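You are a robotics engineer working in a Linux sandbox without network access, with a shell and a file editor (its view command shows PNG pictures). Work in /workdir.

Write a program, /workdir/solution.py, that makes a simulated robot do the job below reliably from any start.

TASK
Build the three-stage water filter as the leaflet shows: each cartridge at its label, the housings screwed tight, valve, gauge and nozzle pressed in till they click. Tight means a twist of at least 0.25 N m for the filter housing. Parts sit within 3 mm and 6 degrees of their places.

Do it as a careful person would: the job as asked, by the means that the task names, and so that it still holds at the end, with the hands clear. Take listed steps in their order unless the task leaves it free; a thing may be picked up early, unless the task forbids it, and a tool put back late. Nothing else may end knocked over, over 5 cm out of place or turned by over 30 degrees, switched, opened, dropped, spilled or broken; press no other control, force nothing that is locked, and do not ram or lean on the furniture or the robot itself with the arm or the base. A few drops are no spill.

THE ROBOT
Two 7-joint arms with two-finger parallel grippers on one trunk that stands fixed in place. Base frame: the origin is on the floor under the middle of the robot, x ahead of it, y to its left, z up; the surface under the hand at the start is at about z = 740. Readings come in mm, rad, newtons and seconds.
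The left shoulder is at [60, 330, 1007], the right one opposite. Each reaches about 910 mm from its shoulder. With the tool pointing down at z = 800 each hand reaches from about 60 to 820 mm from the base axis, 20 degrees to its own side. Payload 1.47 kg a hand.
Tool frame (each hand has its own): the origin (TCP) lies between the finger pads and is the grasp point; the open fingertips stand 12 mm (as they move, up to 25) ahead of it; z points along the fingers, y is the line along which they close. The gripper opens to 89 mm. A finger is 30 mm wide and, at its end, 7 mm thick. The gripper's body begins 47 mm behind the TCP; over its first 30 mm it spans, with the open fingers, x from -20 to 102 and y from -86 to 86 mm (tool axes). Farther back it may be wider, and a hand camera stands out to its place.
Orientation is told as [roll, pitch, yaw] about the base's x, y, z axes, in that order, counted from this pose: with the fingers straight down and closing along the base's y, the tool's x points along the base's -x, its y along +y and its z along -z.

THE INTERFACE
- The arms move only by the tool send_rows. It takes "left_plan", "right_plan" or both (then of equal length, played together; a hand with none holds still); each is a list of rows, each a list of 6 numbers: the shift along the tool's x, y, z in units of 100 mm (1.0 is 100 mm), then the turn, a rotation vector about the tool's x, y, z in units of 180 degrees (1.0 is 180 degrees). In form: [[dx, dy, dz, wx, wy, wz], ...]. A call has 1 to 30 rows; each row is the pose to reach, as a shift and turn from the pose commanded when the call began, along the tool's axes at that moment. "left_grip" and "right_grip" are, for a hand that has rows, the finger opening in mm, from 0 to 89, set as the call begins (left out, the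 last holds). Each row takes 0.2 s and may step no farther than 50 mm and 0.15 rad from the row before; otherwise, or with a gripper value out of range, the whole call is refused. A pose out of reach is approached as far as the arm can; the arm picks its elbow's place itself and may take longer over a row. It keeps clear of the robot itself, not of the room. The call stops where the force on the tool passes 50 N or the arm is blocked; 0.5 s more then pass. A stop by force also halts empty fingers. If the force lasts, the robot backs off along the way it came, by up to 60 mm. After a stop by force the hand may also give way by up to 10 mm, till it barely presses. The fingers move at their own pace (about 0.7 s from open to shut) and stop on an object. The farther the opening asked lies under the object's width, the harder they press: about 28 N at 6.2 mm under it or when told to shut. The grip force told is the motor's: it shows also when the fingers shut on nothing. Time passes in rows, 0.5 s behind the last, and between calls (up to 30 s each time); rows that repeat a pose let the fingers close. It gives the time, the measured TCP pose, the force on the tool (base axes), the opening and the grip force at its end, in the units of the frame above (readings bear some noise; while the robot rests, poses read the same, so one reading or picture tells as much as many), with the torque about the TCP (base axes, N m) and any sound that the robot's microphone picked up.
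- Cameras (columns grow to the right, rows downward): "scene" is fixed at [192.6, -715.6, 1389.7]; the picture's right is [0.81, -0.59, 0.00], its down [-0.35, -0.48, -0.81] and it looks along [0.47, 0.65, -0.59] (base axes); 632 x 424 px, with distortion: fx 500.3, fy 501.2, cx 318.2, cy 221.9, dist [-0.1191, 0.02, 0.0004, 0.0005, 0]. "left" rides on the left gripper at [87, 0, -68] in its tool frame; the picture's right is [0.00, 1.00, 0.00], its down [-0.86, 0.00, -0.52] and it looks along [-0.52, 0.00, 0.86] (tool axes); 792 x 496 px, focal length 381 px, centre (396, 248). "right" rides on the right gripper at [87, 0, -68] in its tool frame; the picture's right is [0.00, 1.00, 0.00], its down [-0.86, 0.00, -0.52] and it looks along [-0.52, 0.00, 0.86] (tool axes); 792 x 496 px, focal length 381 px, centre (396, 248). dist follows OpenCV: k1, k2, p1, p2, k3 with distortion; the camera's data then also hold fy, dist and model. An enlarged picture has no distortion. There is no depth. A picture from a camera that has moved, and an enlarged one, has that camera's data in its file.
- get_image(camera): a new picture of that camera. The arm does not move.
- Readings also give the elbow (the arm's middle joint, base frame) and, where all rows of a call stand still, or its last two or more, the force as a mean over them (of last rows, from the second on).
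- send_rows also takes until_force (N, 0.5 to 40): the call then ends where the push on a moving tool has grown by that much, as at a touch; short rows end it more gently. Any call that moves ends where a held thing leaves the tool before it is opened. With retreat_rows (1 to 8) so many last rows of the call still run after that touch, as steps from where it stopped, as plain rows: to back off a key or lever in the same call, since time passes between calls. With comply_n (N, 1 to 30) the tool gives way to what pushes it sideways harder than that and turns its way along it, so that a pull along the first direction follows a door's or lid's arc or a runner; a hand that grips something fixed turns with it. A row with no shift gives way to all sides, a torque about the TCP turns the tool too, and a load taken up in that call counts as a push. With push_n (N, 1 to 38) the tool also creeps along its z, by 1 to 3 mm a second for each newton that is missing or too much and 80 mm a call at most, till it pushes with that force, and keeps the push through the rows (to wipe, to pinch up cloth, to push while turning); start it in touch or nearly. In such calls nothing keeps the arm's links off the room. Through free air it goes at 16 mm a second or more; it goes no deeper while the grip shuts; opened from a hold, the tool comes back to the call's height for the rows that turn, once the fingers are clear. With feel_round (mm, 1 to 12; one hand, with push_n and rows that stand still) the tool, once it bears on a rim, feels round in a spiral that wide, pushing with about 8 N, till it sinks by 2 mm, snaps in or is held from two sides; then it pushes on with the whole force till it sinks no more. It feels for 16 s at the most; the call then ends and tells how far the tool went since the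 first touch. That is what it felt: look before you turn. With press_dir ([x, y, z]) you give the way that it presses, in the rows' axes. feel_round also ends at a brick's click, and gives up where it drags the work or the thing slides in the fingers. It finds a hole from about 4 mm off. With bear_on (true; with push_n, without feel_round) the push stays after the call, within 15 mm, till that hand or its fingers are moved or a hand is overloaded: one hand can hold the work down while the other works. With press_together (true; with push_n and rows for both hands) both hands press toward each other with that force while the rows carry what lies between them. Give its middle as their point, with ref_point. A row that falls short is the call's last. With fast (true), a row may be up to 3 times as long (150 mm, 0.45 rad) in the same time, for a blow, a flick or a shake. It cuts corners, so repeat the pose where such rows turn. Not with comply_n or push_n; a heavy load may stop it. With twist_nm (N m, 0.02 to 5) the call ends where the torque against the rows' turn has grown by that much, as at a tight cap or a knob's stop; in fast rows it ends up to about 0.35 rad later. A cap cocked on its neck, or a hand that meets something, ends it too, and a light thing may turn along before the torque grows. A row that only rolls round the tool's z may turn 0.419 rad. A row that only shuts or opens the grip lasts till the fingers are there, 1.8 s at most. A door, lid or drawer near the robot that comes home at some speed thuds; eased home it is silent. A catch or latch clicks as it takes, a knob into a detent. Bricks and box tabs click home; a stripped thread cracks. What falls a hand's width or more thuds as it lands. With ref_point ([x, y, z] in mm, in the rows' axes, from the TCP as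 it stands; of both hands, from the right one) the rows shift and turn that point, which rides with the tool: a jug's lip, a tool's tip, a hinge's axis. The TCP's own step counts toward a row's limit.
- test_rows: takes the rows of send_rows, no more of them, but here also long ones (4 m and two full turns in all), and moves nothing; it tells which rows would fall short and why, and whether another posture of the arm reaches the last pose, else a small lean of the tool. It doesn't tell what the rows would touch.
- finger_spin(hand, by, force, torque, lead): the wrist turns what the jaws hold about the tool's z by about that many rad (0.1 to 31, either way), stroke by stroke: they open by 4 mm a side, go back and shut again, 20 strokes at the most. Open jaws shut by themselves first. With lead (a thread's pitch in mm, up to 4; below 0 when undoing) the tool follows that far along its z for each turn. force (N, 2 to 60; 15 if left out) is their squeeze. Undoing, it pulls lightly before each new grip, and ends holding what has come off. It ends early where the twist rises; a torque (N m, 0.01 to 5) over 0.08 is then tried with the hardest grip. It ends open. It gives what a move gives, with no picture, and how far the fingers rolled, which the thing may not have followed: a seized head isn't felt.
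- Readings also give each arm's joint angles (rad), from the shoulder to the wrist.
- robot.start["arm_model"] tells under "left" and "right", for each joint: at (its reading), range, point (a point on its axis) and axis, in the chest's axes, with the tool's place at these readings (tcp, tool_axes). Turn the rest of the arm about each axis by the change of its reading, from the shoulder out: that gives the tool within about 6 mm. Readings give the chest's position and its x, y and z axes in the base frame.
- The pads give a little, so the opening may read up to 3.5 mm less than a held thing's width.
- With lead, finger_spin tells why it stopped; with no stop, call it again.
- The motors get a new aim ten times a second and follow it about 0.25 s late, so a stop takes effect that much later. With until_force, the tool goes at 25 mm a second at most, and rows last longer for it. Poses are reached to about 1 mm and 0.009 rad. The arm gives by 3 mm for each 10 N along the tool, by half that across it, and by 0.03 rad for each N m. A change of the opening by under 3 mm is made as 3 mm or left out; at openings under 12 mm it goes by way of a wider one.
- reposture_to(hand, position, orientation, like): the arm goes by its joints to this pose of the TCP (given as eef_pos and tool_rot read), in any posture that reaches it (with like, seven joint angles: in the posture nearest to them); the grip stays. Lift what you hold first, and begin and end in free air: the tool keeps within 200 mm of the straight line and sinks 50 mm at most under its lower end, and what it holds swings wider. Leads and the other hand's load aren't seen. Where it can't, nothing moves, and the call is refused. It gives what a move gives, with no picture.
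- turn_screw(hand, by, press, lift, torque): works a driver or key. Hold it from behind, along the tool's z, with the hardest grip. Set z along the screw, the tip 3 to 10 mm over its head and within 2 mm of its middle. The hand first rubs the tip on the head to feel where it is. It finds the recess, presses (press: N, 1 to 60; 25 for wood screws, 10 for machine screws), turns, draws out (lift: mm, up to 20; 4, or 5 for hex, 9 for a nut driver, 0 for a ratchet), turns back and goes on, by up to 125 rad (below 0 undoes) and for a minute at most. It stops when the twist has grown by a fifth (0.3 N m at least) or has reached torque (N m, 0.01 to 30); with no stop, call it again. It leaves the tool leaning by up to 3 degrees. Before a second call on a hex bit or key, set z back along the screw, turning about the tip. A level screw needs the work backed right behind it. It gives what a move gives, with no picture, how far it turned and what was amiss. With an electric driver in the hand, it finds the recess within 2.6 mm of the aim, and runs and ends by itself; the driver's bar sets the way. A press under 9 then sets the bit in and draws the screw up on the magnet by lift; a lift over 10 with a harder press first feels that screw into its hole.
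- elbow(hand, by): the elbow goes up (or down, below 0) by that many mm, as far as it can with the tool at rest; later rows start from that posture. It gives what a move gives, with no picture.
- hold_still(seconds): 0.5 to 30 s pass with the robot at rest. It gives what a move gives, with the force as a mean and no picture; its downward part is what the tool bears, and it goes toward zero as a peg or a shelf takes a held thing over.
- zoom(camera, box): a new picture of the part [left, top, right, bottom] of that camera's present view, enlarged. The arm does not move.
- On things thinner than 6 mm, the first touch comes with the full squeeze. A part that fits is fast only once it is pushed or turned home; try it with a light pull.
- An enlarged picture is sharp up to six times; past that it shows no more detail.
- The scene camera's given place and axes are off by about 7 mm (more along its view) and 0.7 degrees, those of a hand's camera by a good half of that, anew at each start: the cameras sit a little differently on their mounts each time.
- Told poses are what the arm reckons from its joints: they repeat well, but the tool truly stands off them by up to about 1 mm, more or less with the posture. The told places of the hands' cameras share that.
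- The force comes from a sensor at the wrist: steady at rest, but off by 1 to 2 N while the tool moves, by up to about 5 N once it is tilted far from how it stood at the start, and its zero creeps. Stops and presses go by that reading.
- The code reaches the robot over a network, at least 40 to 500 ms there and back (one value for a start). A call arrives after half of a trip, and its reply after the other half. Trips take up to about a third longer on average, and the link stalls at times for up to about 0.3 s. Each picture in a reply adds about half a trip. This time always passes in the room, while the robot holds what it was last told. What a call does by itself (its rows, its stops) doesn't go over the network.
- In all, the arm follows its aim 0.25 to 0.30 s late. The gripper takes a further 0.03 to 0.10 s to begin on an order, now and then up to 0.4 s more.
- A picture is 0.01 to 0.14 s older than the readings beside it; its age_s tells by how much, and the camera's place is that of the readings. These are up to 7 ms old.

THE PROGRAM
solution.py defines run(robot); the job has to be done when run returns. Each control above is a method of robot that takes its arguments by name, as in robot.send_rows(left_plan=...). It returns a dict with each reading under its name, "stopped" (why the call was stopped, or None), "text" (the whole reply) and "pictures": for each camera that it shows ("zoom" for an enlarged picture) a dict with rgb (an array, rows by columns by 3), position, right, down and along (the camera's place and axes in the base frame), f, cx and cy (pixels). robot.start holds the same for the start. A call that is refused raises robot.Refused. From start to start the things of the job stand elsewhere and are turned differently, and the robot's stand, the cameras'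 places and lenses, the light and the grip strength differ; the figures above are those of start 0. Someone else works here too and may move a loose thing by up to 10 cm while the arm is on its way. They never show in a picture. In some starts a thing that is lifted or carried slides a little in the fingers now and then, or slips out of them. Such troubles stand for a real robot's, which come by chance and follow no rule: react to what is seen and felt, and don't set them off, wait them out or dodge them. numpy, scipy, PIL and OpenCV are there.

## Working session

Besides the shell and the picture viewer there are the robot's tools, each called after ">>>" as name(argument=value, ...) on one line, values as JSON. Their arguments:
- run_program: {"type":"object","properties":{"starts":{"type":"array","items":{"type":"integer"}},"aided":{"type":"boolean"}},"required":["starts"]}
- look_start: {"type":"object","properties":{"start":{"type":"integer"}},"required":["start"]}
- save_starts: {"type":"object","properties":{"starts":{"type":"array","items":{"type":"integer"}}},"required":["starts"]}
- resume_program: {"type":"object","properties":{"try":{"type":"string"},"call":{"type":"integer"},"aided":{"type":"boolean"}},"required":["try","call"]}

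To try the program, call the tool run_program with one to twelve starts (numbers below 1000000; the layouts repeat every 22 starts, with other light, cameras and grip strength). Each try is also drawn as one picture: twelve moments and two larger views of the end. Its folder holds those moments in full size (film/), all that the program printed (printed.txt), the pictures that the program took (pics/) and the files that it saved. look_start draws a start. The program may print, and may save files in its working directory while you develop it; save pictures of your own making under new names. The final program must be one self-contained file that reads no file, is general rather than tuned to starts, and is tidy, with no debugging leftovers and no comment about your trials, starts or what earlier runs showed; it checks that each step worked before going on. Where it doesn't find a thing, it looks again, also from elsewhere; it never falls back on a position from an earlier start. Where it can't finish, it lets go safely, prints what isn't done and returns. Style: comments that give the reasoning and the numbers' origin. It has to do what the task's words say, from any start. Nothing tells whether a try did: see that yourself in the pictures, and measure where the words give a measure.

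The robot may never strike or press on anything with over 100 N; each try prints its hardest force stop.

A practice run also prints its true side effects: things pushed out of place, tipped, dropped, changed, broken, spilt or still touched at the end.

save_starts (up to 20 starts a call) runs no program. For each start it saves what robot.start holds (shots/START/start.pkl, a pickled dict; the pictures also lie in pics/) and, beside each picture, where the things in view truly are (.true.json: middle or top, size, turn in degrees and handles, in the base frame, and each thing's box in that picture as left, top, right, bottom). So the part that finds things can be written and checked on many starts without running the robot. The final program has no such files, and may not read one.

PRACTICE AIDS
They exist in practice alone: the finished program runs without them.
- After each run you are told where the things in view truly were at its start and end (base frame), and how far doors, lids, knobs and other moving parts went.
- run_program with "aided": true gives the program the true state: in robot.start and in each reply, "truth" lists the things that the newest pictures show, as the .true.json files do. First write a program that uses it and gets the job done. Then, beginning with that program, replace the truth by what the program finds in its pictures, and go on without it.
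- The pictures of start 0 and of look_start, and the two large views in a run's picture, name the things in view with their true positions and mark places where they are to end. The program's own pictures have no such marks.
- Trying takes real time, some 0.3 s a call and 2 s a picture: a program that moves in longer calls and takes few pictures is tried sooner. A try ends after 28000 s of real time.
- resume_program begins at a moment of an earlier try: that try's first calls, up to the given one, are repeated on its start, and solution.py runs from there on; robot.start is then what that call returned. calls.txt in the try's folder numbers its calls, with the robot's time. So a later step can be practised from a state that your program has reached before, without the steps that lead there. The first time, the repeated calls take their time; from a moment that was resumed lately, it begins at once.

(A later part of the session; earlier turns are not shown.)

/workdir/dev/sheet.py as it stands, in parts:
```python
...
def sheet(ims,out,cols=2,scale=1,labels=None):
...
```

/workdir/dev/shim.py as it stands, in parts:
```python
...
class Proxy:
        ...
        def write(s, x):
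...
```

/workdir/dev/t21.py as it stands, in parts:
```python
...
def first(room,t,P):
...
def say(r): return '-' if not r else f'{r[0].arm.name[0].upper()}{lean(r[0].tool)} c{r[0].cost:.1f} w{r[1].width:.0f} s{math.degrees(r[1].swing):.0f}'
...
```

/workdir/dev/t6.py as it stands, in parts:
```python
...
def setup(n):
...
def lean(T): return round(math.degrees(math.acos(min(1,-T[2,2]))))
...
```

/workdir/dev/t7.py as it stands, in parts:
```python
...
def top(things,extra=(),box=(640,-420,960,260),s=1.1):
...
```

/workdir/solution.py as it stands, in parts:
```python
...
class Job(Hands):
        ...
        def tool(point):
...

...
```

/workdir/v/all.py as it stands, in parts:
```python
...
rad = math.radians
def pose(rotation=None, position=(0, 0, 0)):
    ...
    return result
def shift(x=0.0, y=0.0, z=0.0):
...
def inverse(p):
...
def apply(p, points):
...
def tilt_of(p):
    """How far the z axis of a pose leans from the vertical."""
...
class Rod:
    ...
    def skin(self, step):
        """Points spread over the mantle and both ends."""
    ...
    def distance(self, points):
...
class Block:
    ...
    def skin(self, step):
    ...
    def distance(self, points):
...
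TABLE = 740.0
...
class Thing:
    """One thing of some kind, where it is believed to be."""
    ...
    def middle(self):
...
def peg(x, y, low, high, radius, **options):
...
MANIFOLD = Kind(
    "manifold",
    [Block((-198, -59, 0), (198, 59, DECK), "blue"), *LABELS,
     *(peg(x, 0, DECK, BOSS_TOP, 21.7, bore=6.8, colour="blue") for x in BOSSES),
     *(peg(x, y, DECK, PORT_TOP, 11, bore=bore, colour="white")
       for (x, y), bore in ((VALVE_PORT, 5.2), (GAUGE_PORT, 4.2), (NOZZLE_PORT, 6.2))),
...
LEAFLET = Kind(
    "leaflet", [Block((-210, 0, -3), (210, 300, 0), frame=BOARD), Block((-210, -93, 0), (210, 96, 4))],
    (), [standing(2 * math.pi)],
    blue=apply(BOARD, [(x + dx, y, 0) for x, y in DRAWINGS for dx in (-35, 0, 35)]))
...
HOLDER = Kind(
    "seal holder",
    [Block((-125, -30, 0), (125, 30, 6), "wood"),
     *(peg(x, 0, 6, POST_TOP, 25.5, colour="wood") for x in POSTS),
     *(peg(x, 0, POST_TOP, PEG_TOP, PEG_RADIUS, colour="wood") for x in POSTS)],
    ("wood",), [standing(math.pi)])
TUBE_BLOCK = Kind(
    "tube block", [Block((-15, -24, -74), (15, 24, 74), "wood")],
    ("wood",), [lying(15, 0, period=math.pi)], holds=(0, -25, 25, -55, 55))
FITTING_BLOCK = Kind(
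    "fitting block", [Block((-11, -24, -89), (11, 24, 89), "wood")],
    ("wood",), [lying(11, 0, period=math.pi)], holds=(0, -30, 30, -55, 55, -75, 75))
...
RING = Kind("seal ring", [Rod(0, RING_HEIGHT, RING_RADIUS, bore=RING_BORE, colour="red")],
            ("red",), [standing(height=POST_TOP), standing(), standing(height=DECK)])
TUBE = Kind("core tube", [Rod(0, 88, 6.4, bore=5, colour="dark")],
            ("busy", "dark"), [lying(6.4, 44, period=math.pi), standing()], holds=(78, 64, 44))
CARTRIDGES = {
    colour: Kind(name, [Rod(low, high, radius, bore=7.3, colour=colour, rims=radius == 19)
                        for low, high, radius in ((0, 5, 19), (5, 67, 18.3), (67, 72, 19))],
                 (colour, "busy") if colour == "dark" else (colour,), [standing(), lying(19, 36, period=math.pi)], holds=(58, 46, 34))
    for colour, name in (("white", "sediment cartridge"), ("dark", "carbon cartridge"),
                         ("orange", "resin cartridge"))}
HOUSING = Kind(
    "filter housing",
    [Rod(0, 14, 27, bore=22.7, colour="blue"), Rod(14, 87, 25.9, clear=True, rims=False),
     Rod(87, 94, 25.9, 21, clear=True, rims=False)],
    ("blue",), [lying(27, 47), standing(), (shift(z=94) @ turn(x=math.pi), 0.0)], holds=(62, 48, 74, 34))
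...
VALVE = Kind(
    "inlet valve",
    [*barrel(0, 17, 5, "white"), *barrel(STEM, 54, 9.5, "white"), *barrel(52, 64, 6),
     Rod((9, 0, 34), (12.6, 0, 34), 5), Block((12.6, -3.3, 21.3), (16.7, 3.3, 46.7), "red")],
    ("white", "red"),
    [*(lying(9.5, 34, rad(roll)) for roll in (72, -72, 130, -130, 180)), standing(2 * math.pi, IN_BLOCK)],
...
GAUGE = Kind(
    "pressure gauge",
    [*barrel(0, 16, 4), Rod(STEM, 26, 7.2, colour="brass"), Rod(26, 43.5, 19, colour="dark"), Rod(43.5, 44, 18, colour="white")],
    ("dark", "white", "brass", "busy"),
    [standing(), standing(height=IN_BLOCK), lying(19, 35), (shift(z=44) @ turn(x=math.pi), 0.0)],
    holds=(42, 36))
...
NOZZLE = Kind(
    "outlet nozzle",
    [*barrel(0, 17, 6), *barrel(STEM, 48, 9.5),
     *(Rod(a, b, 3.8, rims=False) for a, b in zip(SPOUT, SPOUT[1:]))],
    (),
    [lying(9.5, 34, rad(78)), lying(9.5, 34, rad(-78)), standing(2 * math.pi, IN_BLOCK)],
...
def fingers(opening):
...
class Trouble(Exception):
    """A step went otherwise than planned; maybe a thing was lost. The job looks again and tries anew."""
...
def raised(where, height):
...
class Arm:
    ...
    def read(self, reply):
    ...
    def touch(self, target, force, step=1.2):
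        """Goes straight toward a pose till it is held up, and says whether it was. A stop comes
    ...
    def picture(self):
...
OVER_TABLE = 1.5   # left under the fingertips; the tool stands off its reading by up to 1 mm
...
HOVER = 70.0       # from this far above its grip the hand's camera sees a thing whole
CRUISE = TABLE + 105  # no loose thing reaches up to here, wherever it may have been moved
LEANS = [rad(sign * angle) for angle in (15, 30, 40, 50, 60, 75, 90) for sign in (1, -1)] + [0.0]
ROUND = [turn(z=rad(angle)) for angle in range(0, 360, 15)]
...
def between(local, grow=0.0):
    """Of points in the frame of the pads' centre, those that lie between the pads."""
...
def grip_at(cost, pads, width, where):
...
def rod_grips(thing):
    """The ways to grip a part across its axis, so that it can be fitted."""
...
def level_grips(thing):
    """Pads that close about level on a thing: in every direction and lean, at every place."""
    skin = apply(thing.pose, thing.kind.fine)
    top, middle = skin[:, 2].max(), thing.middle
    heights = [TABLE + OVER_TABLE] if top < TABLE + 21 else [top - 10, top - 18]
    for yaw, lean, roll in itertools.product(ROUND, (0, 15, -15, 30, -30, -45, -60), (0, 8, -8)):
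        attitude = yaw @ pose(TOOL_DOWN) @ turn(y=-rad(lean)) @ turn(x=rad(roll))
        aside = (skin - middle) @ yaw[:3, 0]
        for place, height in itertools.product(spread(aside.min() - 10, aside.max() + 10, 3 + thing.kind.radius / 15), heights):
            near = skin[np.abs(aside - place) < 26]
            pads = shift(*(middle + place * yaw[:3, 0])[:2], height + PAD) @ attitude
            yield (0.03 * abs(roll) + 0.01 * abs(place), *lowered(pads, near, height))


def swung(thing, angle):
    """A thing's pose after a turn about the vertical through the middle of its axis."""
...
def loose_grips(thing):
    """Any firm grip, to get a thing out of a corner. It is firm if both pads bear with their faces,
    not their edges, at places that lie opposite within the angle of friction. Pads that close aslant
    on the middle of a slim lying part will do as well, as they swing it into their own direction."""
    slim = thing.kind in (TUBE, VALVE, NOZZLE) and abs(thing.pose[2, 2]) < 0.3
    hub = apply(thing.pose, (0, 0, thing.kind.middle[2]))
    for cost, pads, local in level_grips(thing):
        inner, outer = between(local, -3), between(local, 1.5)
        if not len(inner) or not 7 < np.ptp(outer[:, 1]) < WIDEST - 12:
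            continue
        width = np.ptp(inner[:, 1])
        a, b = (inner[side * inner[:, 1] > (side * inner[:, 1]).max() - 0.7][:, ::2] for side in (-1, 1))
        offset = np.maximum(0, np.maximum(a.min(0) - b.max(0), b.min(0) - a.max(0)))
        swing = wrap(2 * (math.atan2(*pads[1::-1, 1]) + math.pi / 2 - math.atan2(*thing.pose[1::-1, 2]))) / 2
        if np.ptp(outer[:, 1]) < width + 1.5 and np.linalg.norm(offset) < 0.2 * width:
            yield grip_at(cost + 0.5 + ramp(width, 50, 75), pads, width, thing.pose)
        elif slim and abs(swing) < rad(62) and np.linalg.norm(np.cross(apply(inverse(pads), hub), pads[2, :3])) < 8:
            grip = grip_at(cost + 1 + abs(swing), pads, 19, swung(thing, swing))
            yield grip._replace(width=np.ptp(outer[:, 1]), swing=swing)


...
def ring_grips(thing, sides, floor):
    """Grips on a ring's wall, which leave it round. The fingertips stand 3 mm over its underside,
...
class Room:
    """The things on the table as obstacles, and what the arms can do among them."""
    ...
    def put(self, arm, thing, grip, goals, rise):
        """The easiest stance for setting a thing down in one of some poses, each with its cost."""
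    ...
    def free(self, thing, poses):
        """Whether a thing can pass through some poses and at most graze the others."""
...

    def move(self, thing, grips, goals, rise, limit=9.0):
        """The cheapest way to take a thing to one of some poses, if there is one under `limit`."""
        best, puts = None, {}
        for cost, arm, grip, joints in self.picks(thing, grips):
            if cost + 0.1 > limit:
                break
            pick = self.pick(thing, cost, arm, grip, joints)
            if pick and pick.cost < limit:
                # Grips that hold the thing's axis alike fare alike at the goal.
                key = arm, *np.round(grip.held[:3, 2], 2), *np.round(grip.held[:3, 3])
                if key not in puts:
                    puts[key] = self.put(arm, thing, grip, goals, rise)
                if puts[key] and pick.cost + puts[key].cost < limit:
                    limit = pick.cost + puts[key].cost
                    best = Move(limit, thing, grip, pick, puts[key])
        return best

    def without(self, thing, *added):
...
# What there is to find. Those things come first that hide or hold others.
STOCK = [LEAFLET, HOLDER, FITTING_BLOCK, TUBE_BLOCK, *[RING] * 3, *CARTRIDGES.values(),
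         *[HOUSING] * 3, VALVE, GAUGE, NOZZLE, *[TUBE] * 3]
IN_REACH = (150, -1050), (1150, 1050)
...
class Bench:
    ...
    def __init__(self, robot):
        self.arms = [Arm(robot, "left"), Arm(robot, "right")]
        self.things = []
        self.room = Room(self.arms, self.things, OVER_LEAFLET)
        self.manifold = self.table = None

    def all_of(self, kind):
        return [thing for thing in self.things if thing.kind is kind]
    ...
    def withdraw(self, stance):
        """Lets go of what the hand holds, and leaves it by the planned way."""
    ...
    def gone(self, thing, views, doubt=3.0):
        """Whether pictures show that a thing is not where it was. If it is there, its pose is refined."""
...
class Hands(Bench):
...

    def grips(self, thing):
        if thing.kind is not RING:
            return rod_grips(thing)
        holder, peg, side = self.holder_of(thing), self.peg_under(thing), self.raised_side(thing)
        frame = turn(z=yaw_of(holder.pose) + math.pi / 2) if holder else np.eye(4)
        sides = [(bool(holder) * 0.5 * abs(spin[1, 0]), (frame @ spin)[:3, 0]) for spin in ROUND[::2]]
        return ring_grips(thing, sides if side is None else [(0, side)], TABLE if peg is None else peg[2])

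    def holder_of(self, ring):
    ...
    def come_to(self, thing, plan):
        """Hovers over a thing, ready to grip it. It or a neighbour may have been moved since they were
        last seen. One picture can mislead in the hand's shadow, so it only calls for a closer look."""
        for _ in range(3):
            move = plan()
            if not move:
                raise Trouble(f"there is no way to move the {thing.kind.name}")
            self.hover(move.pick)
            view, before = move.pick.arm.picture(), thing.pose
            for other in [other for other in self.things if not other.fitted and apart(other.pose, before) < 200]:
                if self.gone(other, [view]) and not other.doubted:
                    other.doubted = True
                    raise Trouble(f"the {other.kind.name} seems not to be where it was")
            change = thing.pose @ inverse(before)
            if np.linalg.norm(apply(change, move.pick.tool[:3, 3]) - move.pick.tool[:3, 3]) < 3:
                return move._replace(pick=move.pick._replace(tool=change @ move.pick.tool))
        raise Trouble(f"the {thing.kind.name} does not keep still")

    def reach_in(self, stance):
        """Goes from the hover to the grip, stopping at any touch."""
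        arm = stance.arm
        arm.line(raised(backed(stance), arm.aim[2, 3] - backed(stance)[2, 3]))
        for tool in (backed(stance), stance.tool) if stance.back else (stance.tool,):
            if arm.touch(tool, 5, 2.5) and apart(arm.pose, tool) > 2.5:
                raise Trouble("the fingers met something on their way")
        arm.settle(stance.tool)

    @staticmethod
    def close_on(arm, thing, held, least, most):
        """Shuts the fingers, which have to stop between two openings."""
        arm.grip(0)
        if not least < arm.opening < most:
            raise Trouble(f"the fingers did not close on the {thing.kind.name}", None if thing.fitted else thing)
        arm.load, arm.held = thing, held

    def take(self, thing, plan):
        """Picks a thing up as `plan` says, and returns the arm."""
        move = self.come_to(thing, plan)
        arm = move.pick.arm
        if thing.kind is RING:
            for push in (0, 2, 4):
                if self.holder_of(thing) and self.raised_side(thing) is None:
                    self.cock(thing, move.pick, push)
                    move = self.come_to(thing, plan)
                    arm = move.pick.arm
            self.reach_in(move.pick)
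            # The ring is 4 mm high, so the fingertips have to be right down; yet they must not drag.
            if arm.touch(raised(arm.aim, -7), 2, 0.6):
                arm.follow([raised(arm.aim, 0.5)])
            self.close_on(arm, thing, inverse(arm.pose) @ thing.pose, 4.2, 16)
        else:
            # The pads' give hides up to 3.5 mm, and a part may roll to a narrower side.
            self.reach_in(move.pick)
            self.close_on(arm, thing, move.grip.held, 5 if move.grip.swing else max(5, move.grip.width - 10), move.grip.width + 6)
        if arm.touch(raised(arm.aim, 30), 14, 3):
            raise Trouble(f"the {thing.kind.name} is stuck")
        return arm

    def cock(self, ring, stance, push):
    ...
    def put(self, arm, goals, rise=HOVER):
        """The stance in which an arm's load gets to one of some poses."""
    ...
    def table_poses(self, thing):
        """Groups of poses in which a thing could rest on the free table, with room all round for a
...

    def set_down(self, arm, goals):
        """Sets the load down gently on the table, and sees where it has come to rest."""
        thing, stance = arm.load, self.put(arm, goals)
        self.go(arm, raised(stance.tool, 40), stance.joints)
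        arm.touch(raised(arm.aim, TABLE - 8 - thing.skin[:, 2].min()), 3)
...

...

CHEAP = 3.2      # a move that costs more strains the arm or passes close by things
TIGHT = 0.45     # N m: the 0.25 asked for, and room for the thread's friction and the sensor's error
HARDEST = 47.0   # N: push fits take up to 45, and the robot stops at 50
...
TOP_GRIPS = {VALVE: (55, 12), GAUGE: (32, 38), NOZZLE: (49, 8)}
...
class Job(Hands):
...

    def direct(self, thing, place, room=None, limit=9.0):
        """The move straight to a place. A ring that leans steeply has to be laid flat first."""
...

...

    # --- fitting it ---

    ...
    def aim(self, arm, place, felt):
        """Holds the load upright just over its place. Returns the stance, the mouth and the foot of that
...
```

```bash
cd /workdir && python3 - <<'E'
p='src/p6_plan.py'; s=open(p).read()
def rep(a,b,n=1):
    global s
    assert s.count(a)==n,(s.count(a),a)
    s=s.replace(a,b)
rep('''    def move(self, thing, grips, goals, rise, limit=9.0):
        """The cheapest way to take a thing to one of some poses, if there is one under `limit`."""
        best, puts = None, {}
        for cost, arm, grip, joints in self.picks(thing, grips):
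''','''    def first_pick(self, thing, picks):
        return next(filter(None, (self.pick(thing, *pick) for pick in picks)), None)

    def move(self, thing, picks, goals, rise=HOVER, limit=DEAREST):
        """The cheapest way to take a thing to one of some poses, if there is one under `limit`."""
        best, puts = None, {}
        for cost, arm, grip, joints in picks:
''')
rep('''LEANS = [''','''CHEAP, DEAREST = 3.2, 9.0  # a move that costs more than the first strains the arm or passes close by things
LEANS = [''')
open(p,'w').write(s)

p='src/p7_job.py'; s=open(p).read()
rep('''CHEAP = 3.2      # a move that costs more strains the arm or passes close by things
''','')
rep('''    def grips(self, thing):
        if thing.kind is not RING:
            return rod_grips(thing)
''','''    def picks(self, thing, anyhow=False):
        """The ways to take a part so that it can be fitted, or else to take a thing anyhow."""
        if thing.kind is not RING:
            return self.room.picks(thing, itertools.chain(rod_grips(thing) if thing.kind not in STANDS else (),
                                                          loose_grips(thing) if anyhow else ()))
''')
rep('''        return ring_grips(thing, sides if side is None else [(0, side)], TABLE if peg is None else peg[2])
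''','''        return self.room.picks(thing, ring_grips(thing, sides if side is None else [(0, side)], TABLE if peg is None else peg[2]))
''')
rep('''    def take(self, thing, plan):
        """Picks a thing up as `plan` says, and returns the arm."""
        move''','''    def grasp(self, thing, plan):
        """Takes hold of a thing as `plan` says, and returns that move."""
        move''')
rep('''        if arm.touch(raised(arm.aim, 30), 14, 3):
            raise Trouble(f"the {thing.kind.name} is stuck")
        return arm
''','''        return move

    def take(self, thing, plan):
        """Picks a thing up, and returns the arm."""
        arm = self.grasp(thing, plan).pick.arm
        if arm.touch(raised(arm.aim, 30), 14, 3):
            raise Trouble(f"the {thing.kind.name} is stuck")
        return arm

    def slide(self, stand, plan):
        """Slides a block or the holder along the table: what is not lifted can't be dropped."""
        move = self.grasp(stand, plan)
        arm, before = move.pick.arm, stand.middle
        arm.touch(raised(move.put.tool, arm.aim[2, 3] + 0.5 - move.put.tool[2, 3]), 10, 3)
        self.slid[stand.kind] += stand.middle - before
        self.withdraw(move.put)
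        self.gone(stand, [arm.picture()], 5)
''')
rep('''        self.manifold = self.table = None
''','''        self.manifold = self.table = None
        self.slid = {kind: np.zeros(3) for kind in STANDS}  # how far the hands have moved these
''')
rep('''STOCK = [LEAFLET, HOLDER, FITTING_BLOCK, TUBE_BLOCK, *[RING] * 3, *CARTRIDGES.values(),
         *[HOUSING] * 3, VALVE, GAUGE, NOZZLE, *[TUBE] * 3]''','''STANDS = [HOLDER, FITTING_BLOCK, TUBE_BLOCK]
STOCK = [LEAFLET, *STANDS, *[RING] * 3, *CARTRIDGES.values(), *[HOUSING] * 3, VALVE, GAUGE, NOZZLE, *[TUBE] * 3]''')
a=s.index('    def direct(self'); b=s.index('    # --- fitting it ---')
s=s[:a]+'''    def direct(self, thing, place, room=None, limit=DEAREST):
        """The move straight to a place. A ring that leans steeply has to be laid flat first."""
        if thing.kind is RING and tilt_of(thing.pose) > rad(22):
            return None
        return (room or self.room).move(thing, self.picks(thing), place.goals, place.rise, limit)

    def move_to(self, thing, goals, picks, limit=DEAREST):
        """Takes a thing to one of some poses, if that can be done."""
        def plan():
            return self.room.move(thing, self.picks(thing, True), goals, HOVER, limit)

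        if not goals or not self.room.move(thing, picks, goals, HOVER, limit):
            return False
        if thing.kind in STANDS:
            self.slide(thing, plan)
        else:
            self.set_down(self.take(thing, plan), goals)
        return True

    def bring_near(self, thing, place, room):
        """Takes a part to a stopover on the table if that makes its way easier. Says whether it has a way then."""
        direct = self.direct(thing, place, room)
        if direct and direct.cost < CHEAP:
            return True
        picks = self.picks(thing, True)
        for poses in itertools.islice(self.table_poses(thing), 9 if self.room.first_pick(thing, picks) else 0):
            alike = abs(poses[0][2, 2]) > 0.5 and not thing.kind.one_sided
            onward = [self.direct(Thing(thing.kind, where), place, room.without(thing), CHEAP) for where in poses[:1 if alike else None]]
            goals = [(move.cost / 2, where) for move, where in zip(itertools.cycle(onward), poses) if move]
            if self.move_to(thing, goals, picks, direct.cost if direct else DEAREST):
                return True
        return bool(direct)

    def make_room(self, thing):
        """Moves a neighbour away from a part that no hand gets at, best one that alone is to blame.
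        Another part is set aside. A stand has to stay within 5 cm of its place, so it is slid by 4 at most."""
        picks = self.picks(thing, True)
        near = [other for other in self.things if other is not thing and not other.fitted and other.kind is not LEAFLET
                and other.distance(thing.skin).min() < 70 and not (other.kind is RING and self.holder_of(other))]
        for other in sorted(near, key=lambda other: (not self.room.without(other).first_pick(thing, picks), other.distance(thing.middle))):
            if other.kind in STANDS:
                goals = []
                for spin in ROUND[::3]:
                    way = [shift(*share * (38 * spin[:3, 0] - self.slid[other.kind])) @ other.pose for share in (0.3, 0.6, 1)]
                    pick = self.room.free(other, way) and self.room.without(other, Thing(other.kind, way[-1])).first_pick(thing, picks)
                    goals += [(pick.cost, way[-1])] if pick else []
            else:
                goals = [(i, where) for i, poses in enumerate(self.table_poses(other)) for where in poses]
            if self.move_to(other, goals, self.picks(other, True)):
                return True
        return False

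    def find_way(self, thing, place, room):
        for _ in range(3):
            if self.bring_near(thing, place, room):
                return
            if not self.make_room(thing):
                break
        raise Trouble(f"no hand gets at the {thing.kind.name}")

    def prepare(self):
        """The housings will bar the way to fittings that lie behind the manifold, so those are fetched
        beforehand. The gauge goes first, as it topples at a touch; then those that need no room made."""
        built = [Thing(HOUSING, raised(place.frame, place.home)) for place in self.places if place.kind is HOUSING]

        def room():
            return Room(self.arms, built + [thing for thing in self.things if thing.kind in (MANIFOLD, LEAFLET, *STANDS, *TOP_GRIPS)])

        places = sorted((place for place in self.places if place.kind in TOP_GRIPS), key=lambda place: place.kind is not GAUGE)
        for place in [place for place in places if not self.bring_near(self.loose(place)[0], place, room())]:
            self.find_way(self.loose(place)[0], place, room())

    def loose(self, place):
        """The parts that there are for a place. One that lies on the manifold is in the way, so it comes first."""
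        things = [thing for thing in self.all_of(place.kind) if not thing.fitted]
        if not things:
            raise Trouble(f"no {place.kind.name} is to be seen")
        return [thing for thing in things if self.manifold.distance(thing.skin).min() < 3 and thing.skin[:, 2].min() > TABLE + 5] or things

    def fetch(self, place):
        """Takes the handiest part for a place, and returns the arm."""
        loose = self.loose(place)
        thing = min(loose, key=lambda thing: getattr(self.direct(thing, place), "cost", DEAREST)) if len(loose) > 1 else loose[0]
        self.find_way(thing, place, self.room)
        return self.take(thing, lambda: self.direct(thing, place))

'''+s[b:]
open(p,'w').write(s)
p='dev/t10.py'; s=open(p).read()
rep('''    def set_down(''','''    def slide(s,t,plan):
        m=plan(); b=t.middle; t.pose=m.put.tool@m.grip.held; s.slid[t.kind]+=t.middle-b; s.out+=f' SLIDE {t.kind.name} {(t.middle-b).round()} {lean(m.pick.tool)}'
    def set_down(''')
rep('''s.out+=f'w{m.grip.width:.0f}\'''','''s.out+=f'w{m.grip.width:.0f}'+(f's{math.degrees(m.grip.swing):.0f}' if m.grip.swing else '')''')
rep('''        if p is j.places[3]: j.out+=' ['; j.prepare(); j.out+=f' {time.time()-t0:.0f}s]'
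''','''        if p is j.places[3]:
            j.out+=' ['
            try: j.prepare()
            except Trouble as e: j.out+=f' !!{e}'
            j.out+=f' {time.time()-t0:.0f}s]'
''')
open(p,'w').write(s)
E
(OMP_NUM_THREADS=1 timeout 560 python3 dev/t10.py 5 16 4 8 > /tmp/a.txt 2>&1 & OMP_NUM_THREADS=1 timeout 560 python3 dev/t10.py 20 10 2 1 > /tmp/b.txt 2>&1; wait; cat /tmp/a.txt /tmp/b.txt)
```

```text
5: srR0/0(0.8) srR0/0(0.8) srR8/8(2.5) [ ivR30/30(1.3)w10> SLIDE fitting block [ 0. 38.  0.] 31 onR15/15(1.5)w15> 76s] ctR15/15(0.1) ctR15/15(0.1) ctR15/15(0.1) scL15/15(0.1) ccL15/15(0.1) rcR15/15(0.1) fhL30/60(0.4) fhL60/30(0.5) fhL50/40(1.2) ivR30/60(0.4)w26 pgR30/30(0.2)w38> pgL0/0(0.0)w38 onL60/30(0.4)w19 110s
16: srR0/0(0.8) srR0/0(0.8) srR0/0(1.7) [ ivL30/30(0.9)w27> SLIDE fitting block [27. 27.  0.] 60 65s] ctR15/15(0.1) ctR15/15(0.1) ctR15/15(0.1) scL0/0(0.0) ccL15/15(0.1) rcR0/0(0.0) fhL50/40(0.3) fhL60/30(0.6) fhL41/50(1.4) ivR50/40(0.4)w26 pgR15/15(1.5)w38 onR30/60(1.7)w19 93s
4: srR0/0(0.8) srR0/0(0.8) srR0/0(0.8) [ pgR15/15(0.1)w38> onR45/45(3.0)w60s61> 33s] ctR15/15(0.1) ctR15/15(0.1) ctR15/15(0.1) scL0/0(0.0) ccL15/15(0.1) rcL30/30(0.2) fhL30/60(1.2) fhL40/50(1.5) fhL15/75(1.7) ivL30/60(1.4)w26 pgL0/0(0.0)w38 onL50/40(0.4)w19 61s
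8: srR0/0(0.8) srR8/8(2.0) srR24/24(4.7)> srR0/0(0.2) [ ivL30/30(0.6)w23> 27s] ctR15/15(0.1) ctR30/30(0.2) ctL30/30(0.2) scR15/15(0.1) ccR0/0(0.0) rcR30/30(0.2) fhR30/60(0.9) fhR0/0(1.1)> fhR50/40(0.4) !!filter housing:no hand gets at the filter housing ivR30/60(0.6)w23 pgR0/0(0.0)w38 onL30/60(0.5)w19 87s
20: srL0/0(1.6) srR0/0(0.9) srR0/0(0.8) [ SLIDE fitting block [ 0. 38.  0.] 46 onR15/15(1.6)w15> 65s] ctR30/30(0.2) ctR15/15(0.1) ctR15/15(0.1) scL15/15(0.1) ccL15/15(0.1) rcL15/15(0.1) fhL30/60(0.5) fhL50/40(0.6) fhL15/75(1.7) ivL0/90(2.3)w26 pgL40/40(0.9)w38 onL50/40(0.4)w19 92s
10: srR0/0(0.8) srR0/0(0.8) srR0/0(1.2) [ ivR30/30(1.5)w15s-3> onR15/15(1.1)w33> 43s] ctR15/15(0.1) ctR15/15(0.1) ctR15/15(0.1) scL0/0(0.0) ccL15/15(0.1) rcR0/0(0.0) fhL60/30(0.5) fhL51/40(1.2) fhL0/90(1.8) ivR50/40(0.4)w19 pgR40/40(0.5)w38> pgL0/0(0.0)w38 onL60/30(0.4)w19 82s
2: srR0/0(0.8) srR0/0(0.8) srR0/0(1.6) [ pgR15/15(2.1)w37> ivR30/30(1.1)w50> onR17/17(1.4)w48> 50s] ctR15/15(0.1) ctR15/15(0.1) ctR15/15(0.1) scL15/15(0.1) ccL30/30(0.2) rcR0/0(0.0) fhL15/15(0.1) fhR60/30(0.5) fhL15/75(1.1) ivL40/50(0.5)w26 pgL50/40(0.4)w38 onR30/60(0.5)w19 78s
1: srL8/8(2.7) srR0/0(0.9) srR0/0(0.8) [ ivL15/15(1.1)w19> onR31/31(1.3)w50> 38s] ctR30/30(0.2) ctR15/15(0.1) ctR15/15(0.1) scL0/0(0.0) ccL30/30(0.2) rcL15/15(0.1) fhL30/60(0.5) fhR60/30(0.8) fhL30/60(0.7) ivR50/40(0.4)w26 pgL30/30(1.1)w38 onR30/60(0.4)w19 65s
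```

```bash
cd /workdir && cat > dev/t22.py <<'E'
exec(open("/workdir/dev/t7.py").read().split("\nif __name__")[0])
ims=[];lab=[]
for n in map(int,sys.argv[1:]):
    arms,things,table=setup(n); im=top(things,box=(200,-900,1100,700),s=0.9)
    for a in arms:
        sh=a.chain.shoulder
        for r in (715,850): cv2.circle(im,(int((700-sh[1])*.9),int((1100-sh[0])*.9)),int(r*.9),(0,160,0) if r==715 else (0,0,255),1)
    cv2.polylines(im,[np.int32((np.array([700,1100])-table[:,::-1])*.9)],True,(0,0,0))
    ims.append(im); lab.append(str(n))
    for t in things: print(t.kind.name,t.middle.round(),t.pose[:3,2].round(2))
sheet(ims,'v/a.png',cols=1,labels=lab)
E
python3 dev/t22.py 8
```

```text
manifold [ 610. -320.  763.] [0. 0. 1.]
leaflet [ 348. -552.  872.] [0. 0. 1.]
seal holder [710. -52. 750.] [0. 0. 1.]
fitting block [ 474. -200.  751.] [-0.  1.  0.]
tube block [698.  99. 755.] [1.   0.09 0.  ]
seal ring [623. -28. 760.] [0. 0. 1.]
seal ring [709. -52. 760.] [0. 0. 1.]
seal ring [796. -77. 760.] [0. 0. 1.]
sediment cartridge [ 726. -552.  776.] [0. 0. 1.]
carbon cartridge [ 498. -551.  776.] [0. 0. 1.]
resin cartridge [ 841. -513.  776.] [0. 0. 1.]
filter housing [ 596. -680.  767.] [0.8 0.6 0. ]
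filter housing [ 575. -808.  767.] [ 0.42 -0.91  0.  ]
filter housing [ 728. -709.  767.] [ 0.98 -0.22  0.  ]
inlet valve [ 351. -304.  752.] [-0.99  0.13  0.  ]
pressure gauge [ 386. -206.  762.] [0. 0. 1.]
outlet nozzle [ 317. -179.  747.] [0.14 0.99 0.  ]
core tube [748. 103. 790.] [0. 0. 1.]
core tube [648.  95. 790.] [0. 0. 1.]
core tube [698.  99. 790.] [0. 0. 1.]
```

View /workdir/v/a.png

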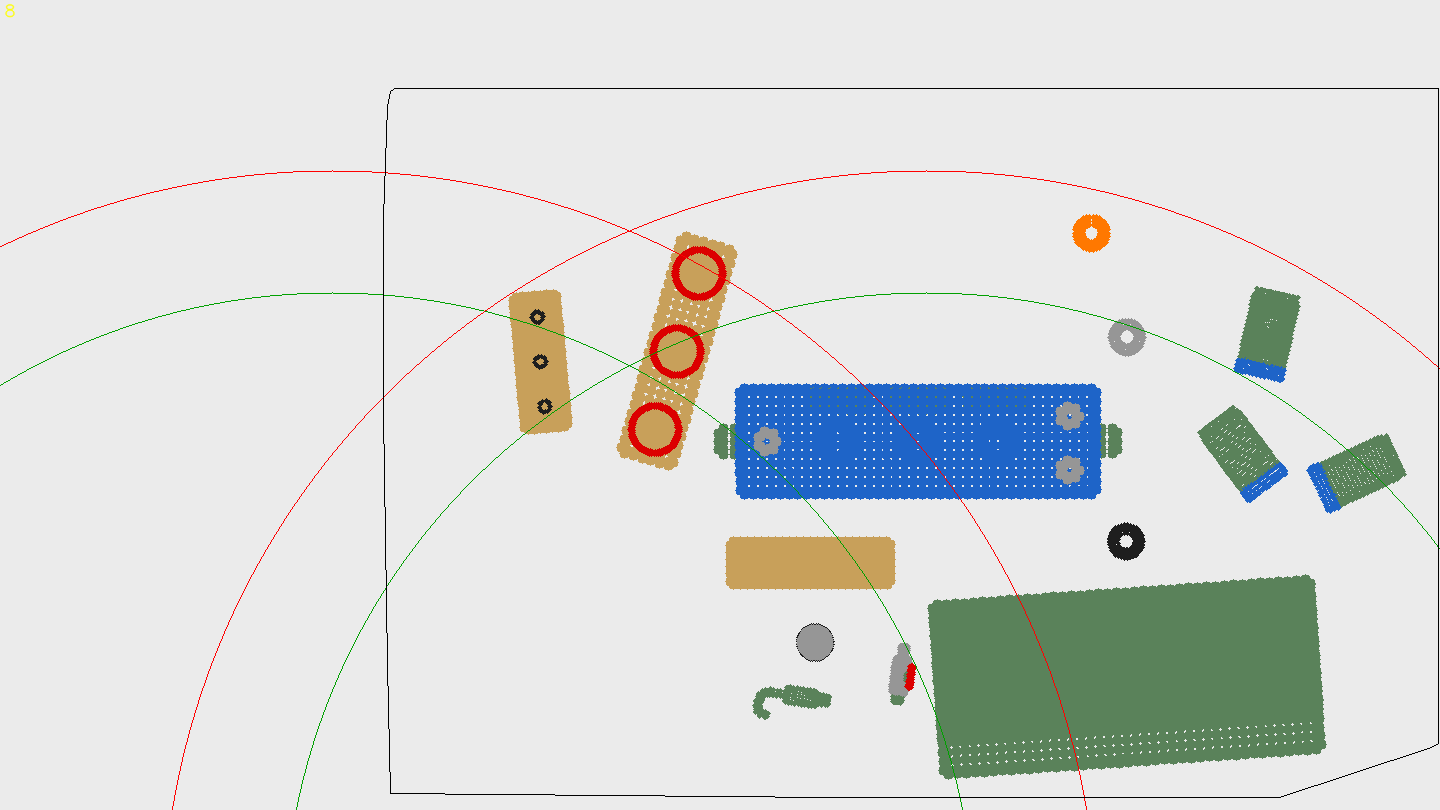

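```bash
cd /workdir && cat > dev/t23.py <<'E'
exec(open("/workdir/dev/t21.py").read().split("\nfor n in")[0])
arms,things,table=setup(8); room=Room(arms,[t for t in things if t.kind not in CARTRIDGES.values()])
for t in things:
    if t.kind is HOUSING:
        for G in (rod_grips,loose_grips):
            t0=time.time(); g=list(G(t)); P=room.picks(t,g); print(t.middle,len(g),len(P),say(first(room,t,P)),say(first(Room(arms,[]),t,P)),f'{time.time()-t0:.0f}s')
E
OMP_NUM_THREADS=1 python3 dev/t23.py
```

```text
[ 596.03 -680.23  767.01] 192 72 R0 c0.0 w52 s0 R0 c0.0 w52 s0 0s
[ 596.03 -680.23  767.01] 0 0 - - 5s
[ 574.82 -807.53  767.01] 192 12 R0 c0.9 w52 s0 R0 c0.9 w52 s0 0s
[ 574.82 -807.53  767.01] 0 0 - - 5s
[ 728.29 -708.96  767.01] 192 0 - - 0s
[ 728.29 -708.96  767.01] 0 0 - - 5s
```

```bash
cd /workdir && python3 - <<'E'
p='src/p6_plan.py'; s=open(p).read()
def rep(a,b,n=1):
    global s
    assert s.count(a)==n,(s.count(a),a)
    s=s.replace(a,b)
rep('''[TABLE + OVER_TABLE] if top < TABLE + 21 else [top - 10, top - 18]''','''[TABLE + OVER_TABLE] if top < TABLE + 21 else [top - 10, min(top - 18, middle[2] - 8) if top < TABLE + 60 else top - 25]''')
rep('''0.01 * abs(place)''','''0.02 * abs(place)''')
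open(p,'w').write(s)
E
cat > dev/t24.py <<'E'
exec(open("/workdir/dev/t21.py").read().split("\nfor n in")[0])
ims=[];lab=[]
def show(things,t,st,g):
    S=3; c=t.middle; im=np.full((390,390,3),235,np.uint8); px=lambda p:(int(195+(c[1]-p[1])*S),int(195+(c[0]-p[0])*S))
    for o in things:
        P=apply(o.pose,o.kind.fine)
        for p in P[np.linalg.norm(P-c,axis=1)<95]: cv2.circle(im,px(p),2,(0,0,200) if o is t else (120,120,120),-1)
    for s in fingers(round(g.width))[::6]:
        P=apply(st.tool,s.skin(1.5))
        for p in P[P[:,2]<t.skin[:,2].max()]: cv2.circle(im,px(p),1,(255,0,0) if p[2]>TABLE+8 else (0,0,0),-1)
    return im
for a in sys.argv[1:]:
    n,k=a.split(':'); arms,things,table=setup(int(n)); room=Room(arms,things); t=[t for t in things if k in t.kind.name][0]
    P=room.picks(t,loose_grips(t)); F=sorted(((st,p[2]) for p in P[:400] for st in [room.pick(t,*p)] if st),key=lambda r:r[0].cost); seen=[]
    for r in F:
        key=(round(r[1].width/8),bool(r[1].swing))
        if key not in seen and len(seen)<3: seen.append(key); ims.append(show(things,t,*r)); lab.append(a+' '+say(r))
sheet(ims,'v/a.png',cols=4,labels=lab)
E
OMP_NUM_THREADS=1 python3 dev/t24.py 1:nozzle 2:nozzle 2:valve 4:nozzle 6:nozzle 10:valve 10:nozzle
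```

```text
(no output)
```

View /workdir/v/a.png

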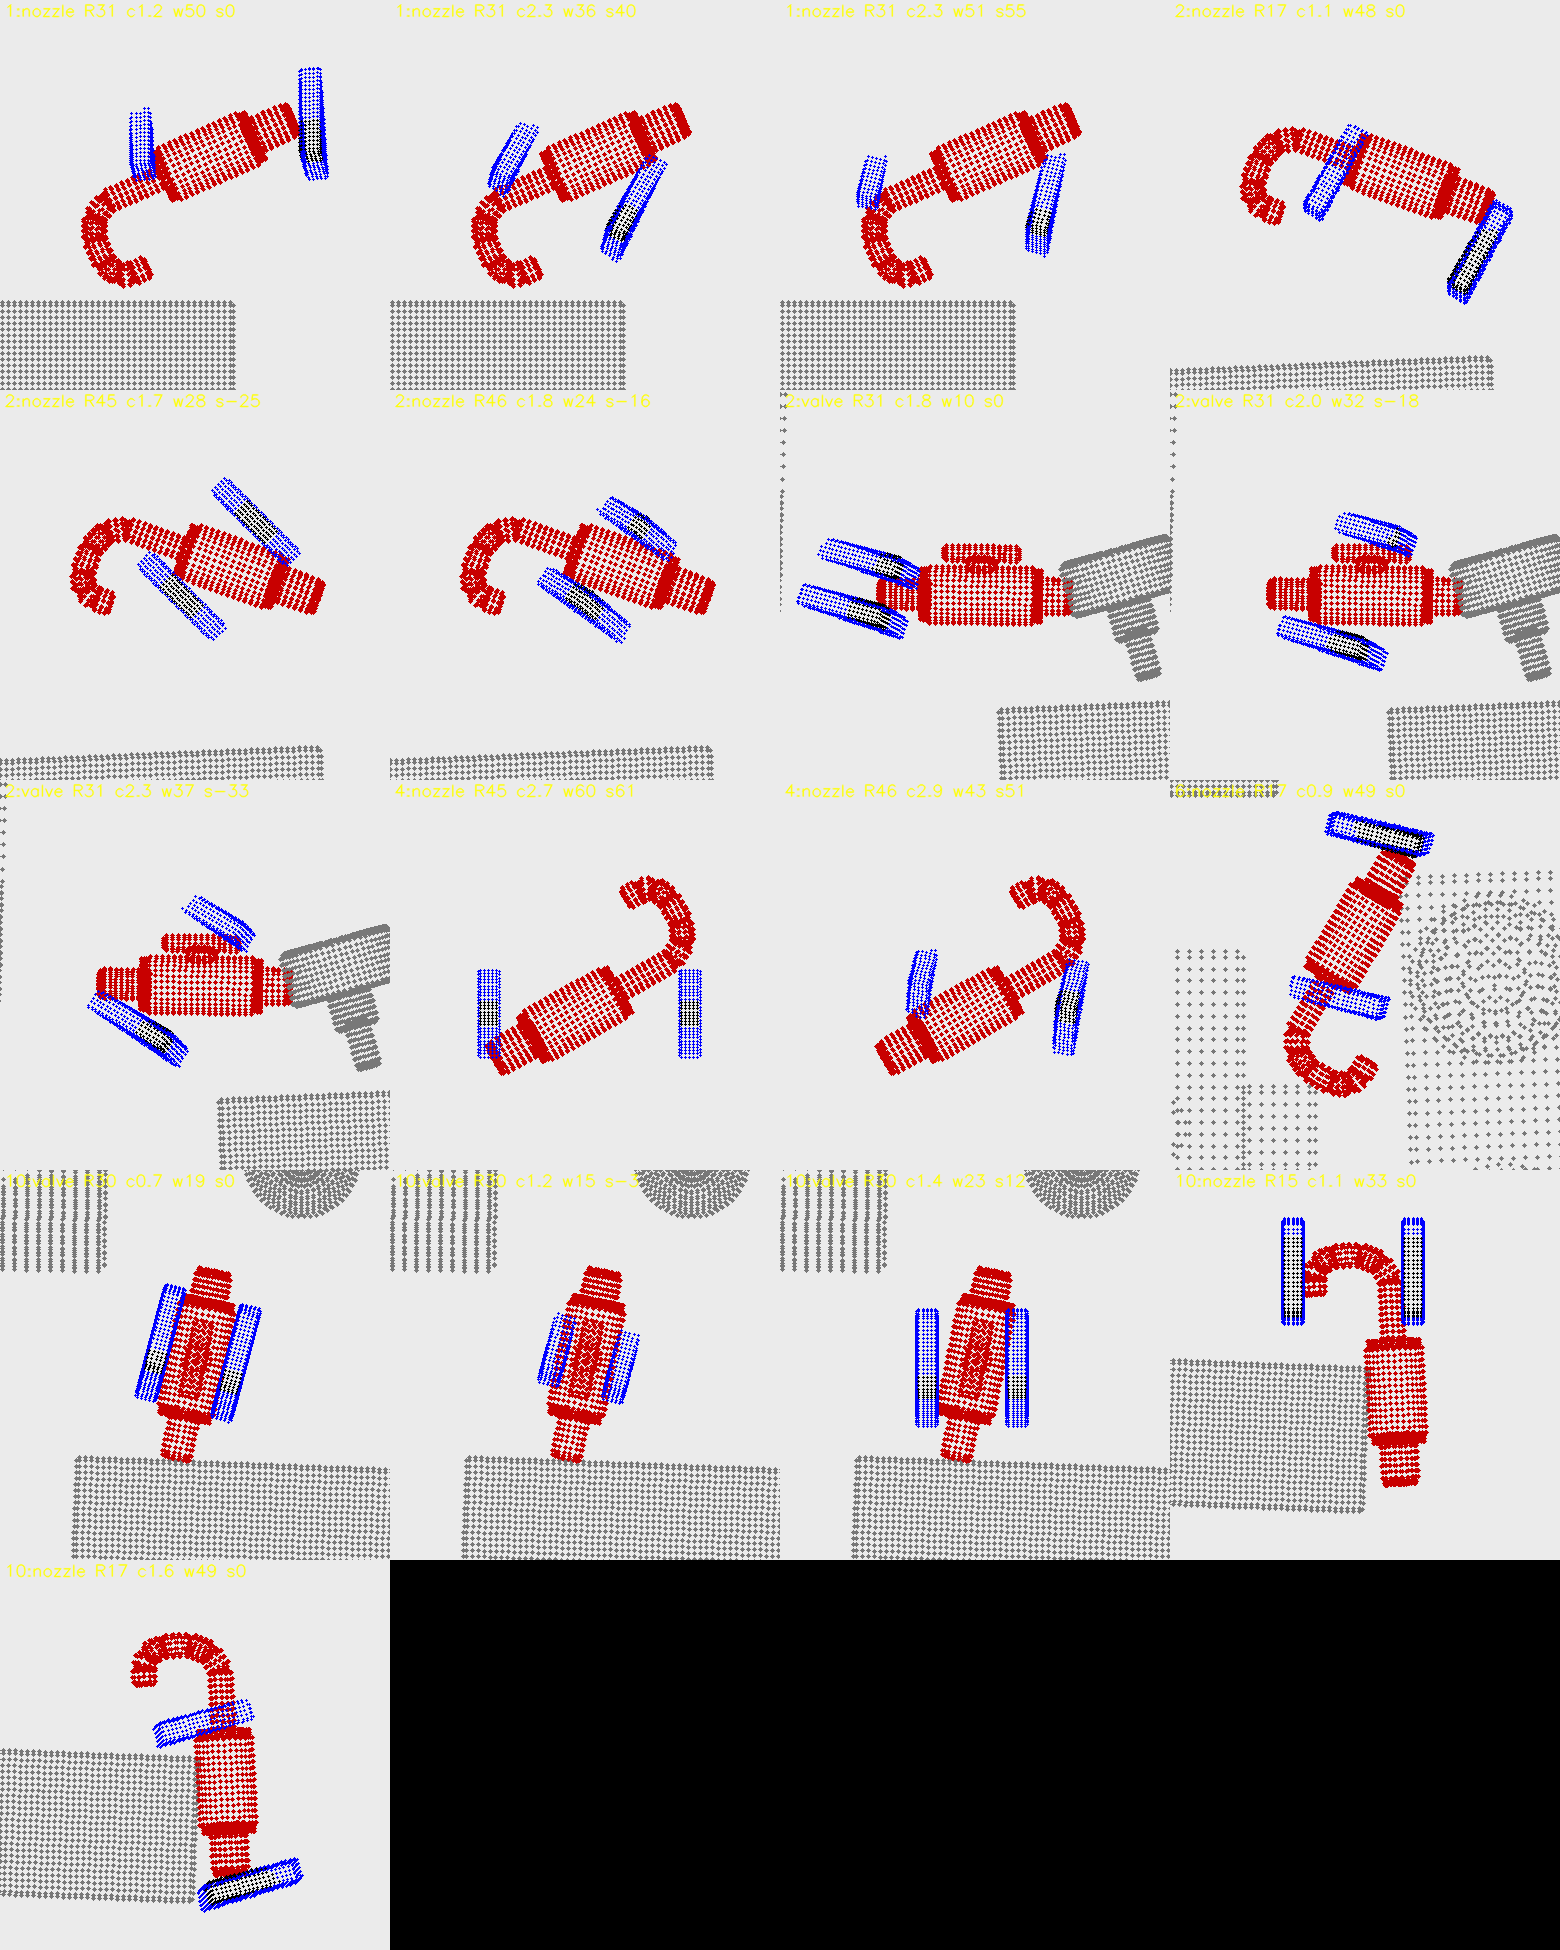

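```bash
cd /workdir && python3 - <<'E'
p='src/p6_plan.py'; s=open(p).read()
def rep(a,b,n=1):
    global s
    assert s.count(a)==n,(s.count(a),a)
    s=s.replace(a,b)
rep('''between(local, -3), between(local, 1.5)''','''between(local, -4.5), between(local, 2.5)''')
rep('''        elif slim and abs(swing) < rad(62) and np.linalg.norm(np.cross(apply(inverse(pads), hub), pads[2, :3])) < 8:
            grip = grip_at(cost + 1 + abs(swing), pads, 19, swung(thing, swing))
''','''        elif (slim and abs(swing) < rad(62) and abs(pads[2, 1]) < 0.05 and len(between(apply(inverse(pads), [hub]), -3))
              and np.linalg.norm((hub - pads[:3, 3])[:2]) < 10):
            grip = grip_at(cost + 0.6 + abs(swing), pads, 19, swung(thing, swing))
''')
rep('''(0, 15, -15, 30, -30, -45, -60), (0, 8, -8))''','''(0, 15, -15, 30, -30, 45, -45, -60), (0, 8, -8))''')
open(p,'w').write(s)
E
(OMP_NUM_THREADS=1 python3 dev/t21.py 0 1 2 3 4 5 6 7 8 9 10 > /tmp/a.txt 2>&1 & OMP_NUM_THREADS=1 python3 dev/t21.py 11 12 13 14 15 16 17 18 19 20 21 > /tmp/b.txt 2>&1; wait; cat /tmp/a.txt /tmp/b.txt; OMP_NUM_THREADS=1 python3 dev/t23.py )
```

```text
0 inlet valve: rod - | loose R45 c1.0 w29 s-7 (85) 2s
1 inlet valve: rod - | loose - (316) 4s
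      w/o manifold: L0 c0.4 w26 s0
      w/o fitting block: -
1 outlet nozzle: rod - | loose R45 c2.3 w48 s51 (9) 2s
2 inlet valve: rod - | loose R30 c2.0 w39 s-29 (74) 2s
2 pressure gauge: rod - | loose R30 c1.1 w37 s0 (261) 4s
2 outlet nozzle: rod - | loose R45 c1.3 w29 s-25 (19) 2s
3 inlet valve: rod - | loose R30 c0.8 w27 s3 (148) 2s
4 outlet nozzle: rod - | loose R45 c2.3 w63 s61 (4) 2s
5 outlet nozzle: rod - | loose - (281) 5s
      w/o manifold: R30 c2.1 w18 s0
      w/o seal holder: -
      w/o fitting block: R0 c1.9 w19 s0
      w/o seal ring: -
      w/o seal ring: -
      w/o pressure gauge: -
6 inlet valve: rod - | loose R30 c1.2 w64 s0 (38) 2s
6 outlet nozzle: rod - | loose - (298) 5s
      w/o manifold: R45 c2.5 w19 s0
      w/o seal holder: R0 c2.7 w12 s0
      w/o fitting block: -
      w/o seal ring: R30 c1.9 w19 s0
      w/o seal ring: -
7 inlet valve: rod - | loose R30 c1.2 w65 s0 (49) 2s
7 pressure gauge: rod - | loose R0 c0.6 w41 s0 (820) 5s
10 inlet valve: rod - | loose - (5) 3s
      w/o manifold: -
      w/o leaflet: -
      w/o fitting block: -
      w/o pressure gauge: -
10 outlet nozzle: rod - | loose - (189) 3s
      w/o manifold: -
      w/o seal holder: -
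      w/o fitting block: R15 c0.5 w19 s0
      w/o seal ring: -
11 outlet nozzle: rod - | loose R45 c1.4 w30 s-28 (22) 2s
12 inlet valve: rod - | loose R45 c0.8 w27 s-3 (128) 2s
13 inlet valve: rod - | loose L15 c1.0 w46 s0 (205) 2s
13 outlet nozzle: rod - | loose - (1) 2s
      w/o leaflet: -
      w/o fitting block: -
14 outlet nozzle: rod - | loose R45 c1.3 w19 s0 (20) 2s
15 inlet valve: rod - | loose R15 c1.5 w63 s0 (282) 3s
15 pressure gauge: rod - | loose R0 c1.0 w38 s0 (797) 4s
16 inlet valve: rod - | loose L30 c0.8 w28 s5 (140) 2s
16 outlet nozzle: rod - | loose - (263) 5s
      w/o manifold: R46 c2.4 w19 s0
      w/o seal holder: -
      w/o fitting block: R30 c1.7 w19 s0
      w/o seal ring: -
      w/o pressure gauge: -
17 inlet valve: rod - | loose R60 c2.8 w26 s0 (14) 2s
18 inlet valve: rod - | loose R15 c1.9 w63 s0 (233) 3s
19 outlet nozzle: rod - | loose R0 c1.8 w12 s0 (213) 3s
20 outlet nozzle: rod - | loose - (240) 4s
      w/o manifold: R30 c2.1 w18 s0
      w/o seal holder: -
      w/o fitting block: R15 c2.0 w19 s0
21 inlet valve: rod - | loose R30 c0.8 w27 s-3 (187) 2s
21 outlet nozzle: rod - | loose R0 c2.2 w12 s0 (172) 2s
[ 596.03 -680.23  767.01] 192 72 R0 c0.0 w52 s0 R0 c0.0 w52 s0 0s
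[ 596.03 -680.23  767.01] 436 353 R31 c1.0 w51 s0 R31 c1.0 w51 s0 5s
[ 574.82 -807.53  767.01] 192 12 R0 c0.9 w52 s0 R0 c0.9 w52 s0 0s
[ 574.82 -807.53  767.01] 431 213 R31 c1.0 w51 s0 R31 c1.0 w51 s0 5s
[ 728.29 -708.96  767.01] 192 0 - - 0s
[ 728.29 -708.96  767.01] 479 164 R30 c0.7 w52 s0 R30 c0.7 w52 s0 5s
```

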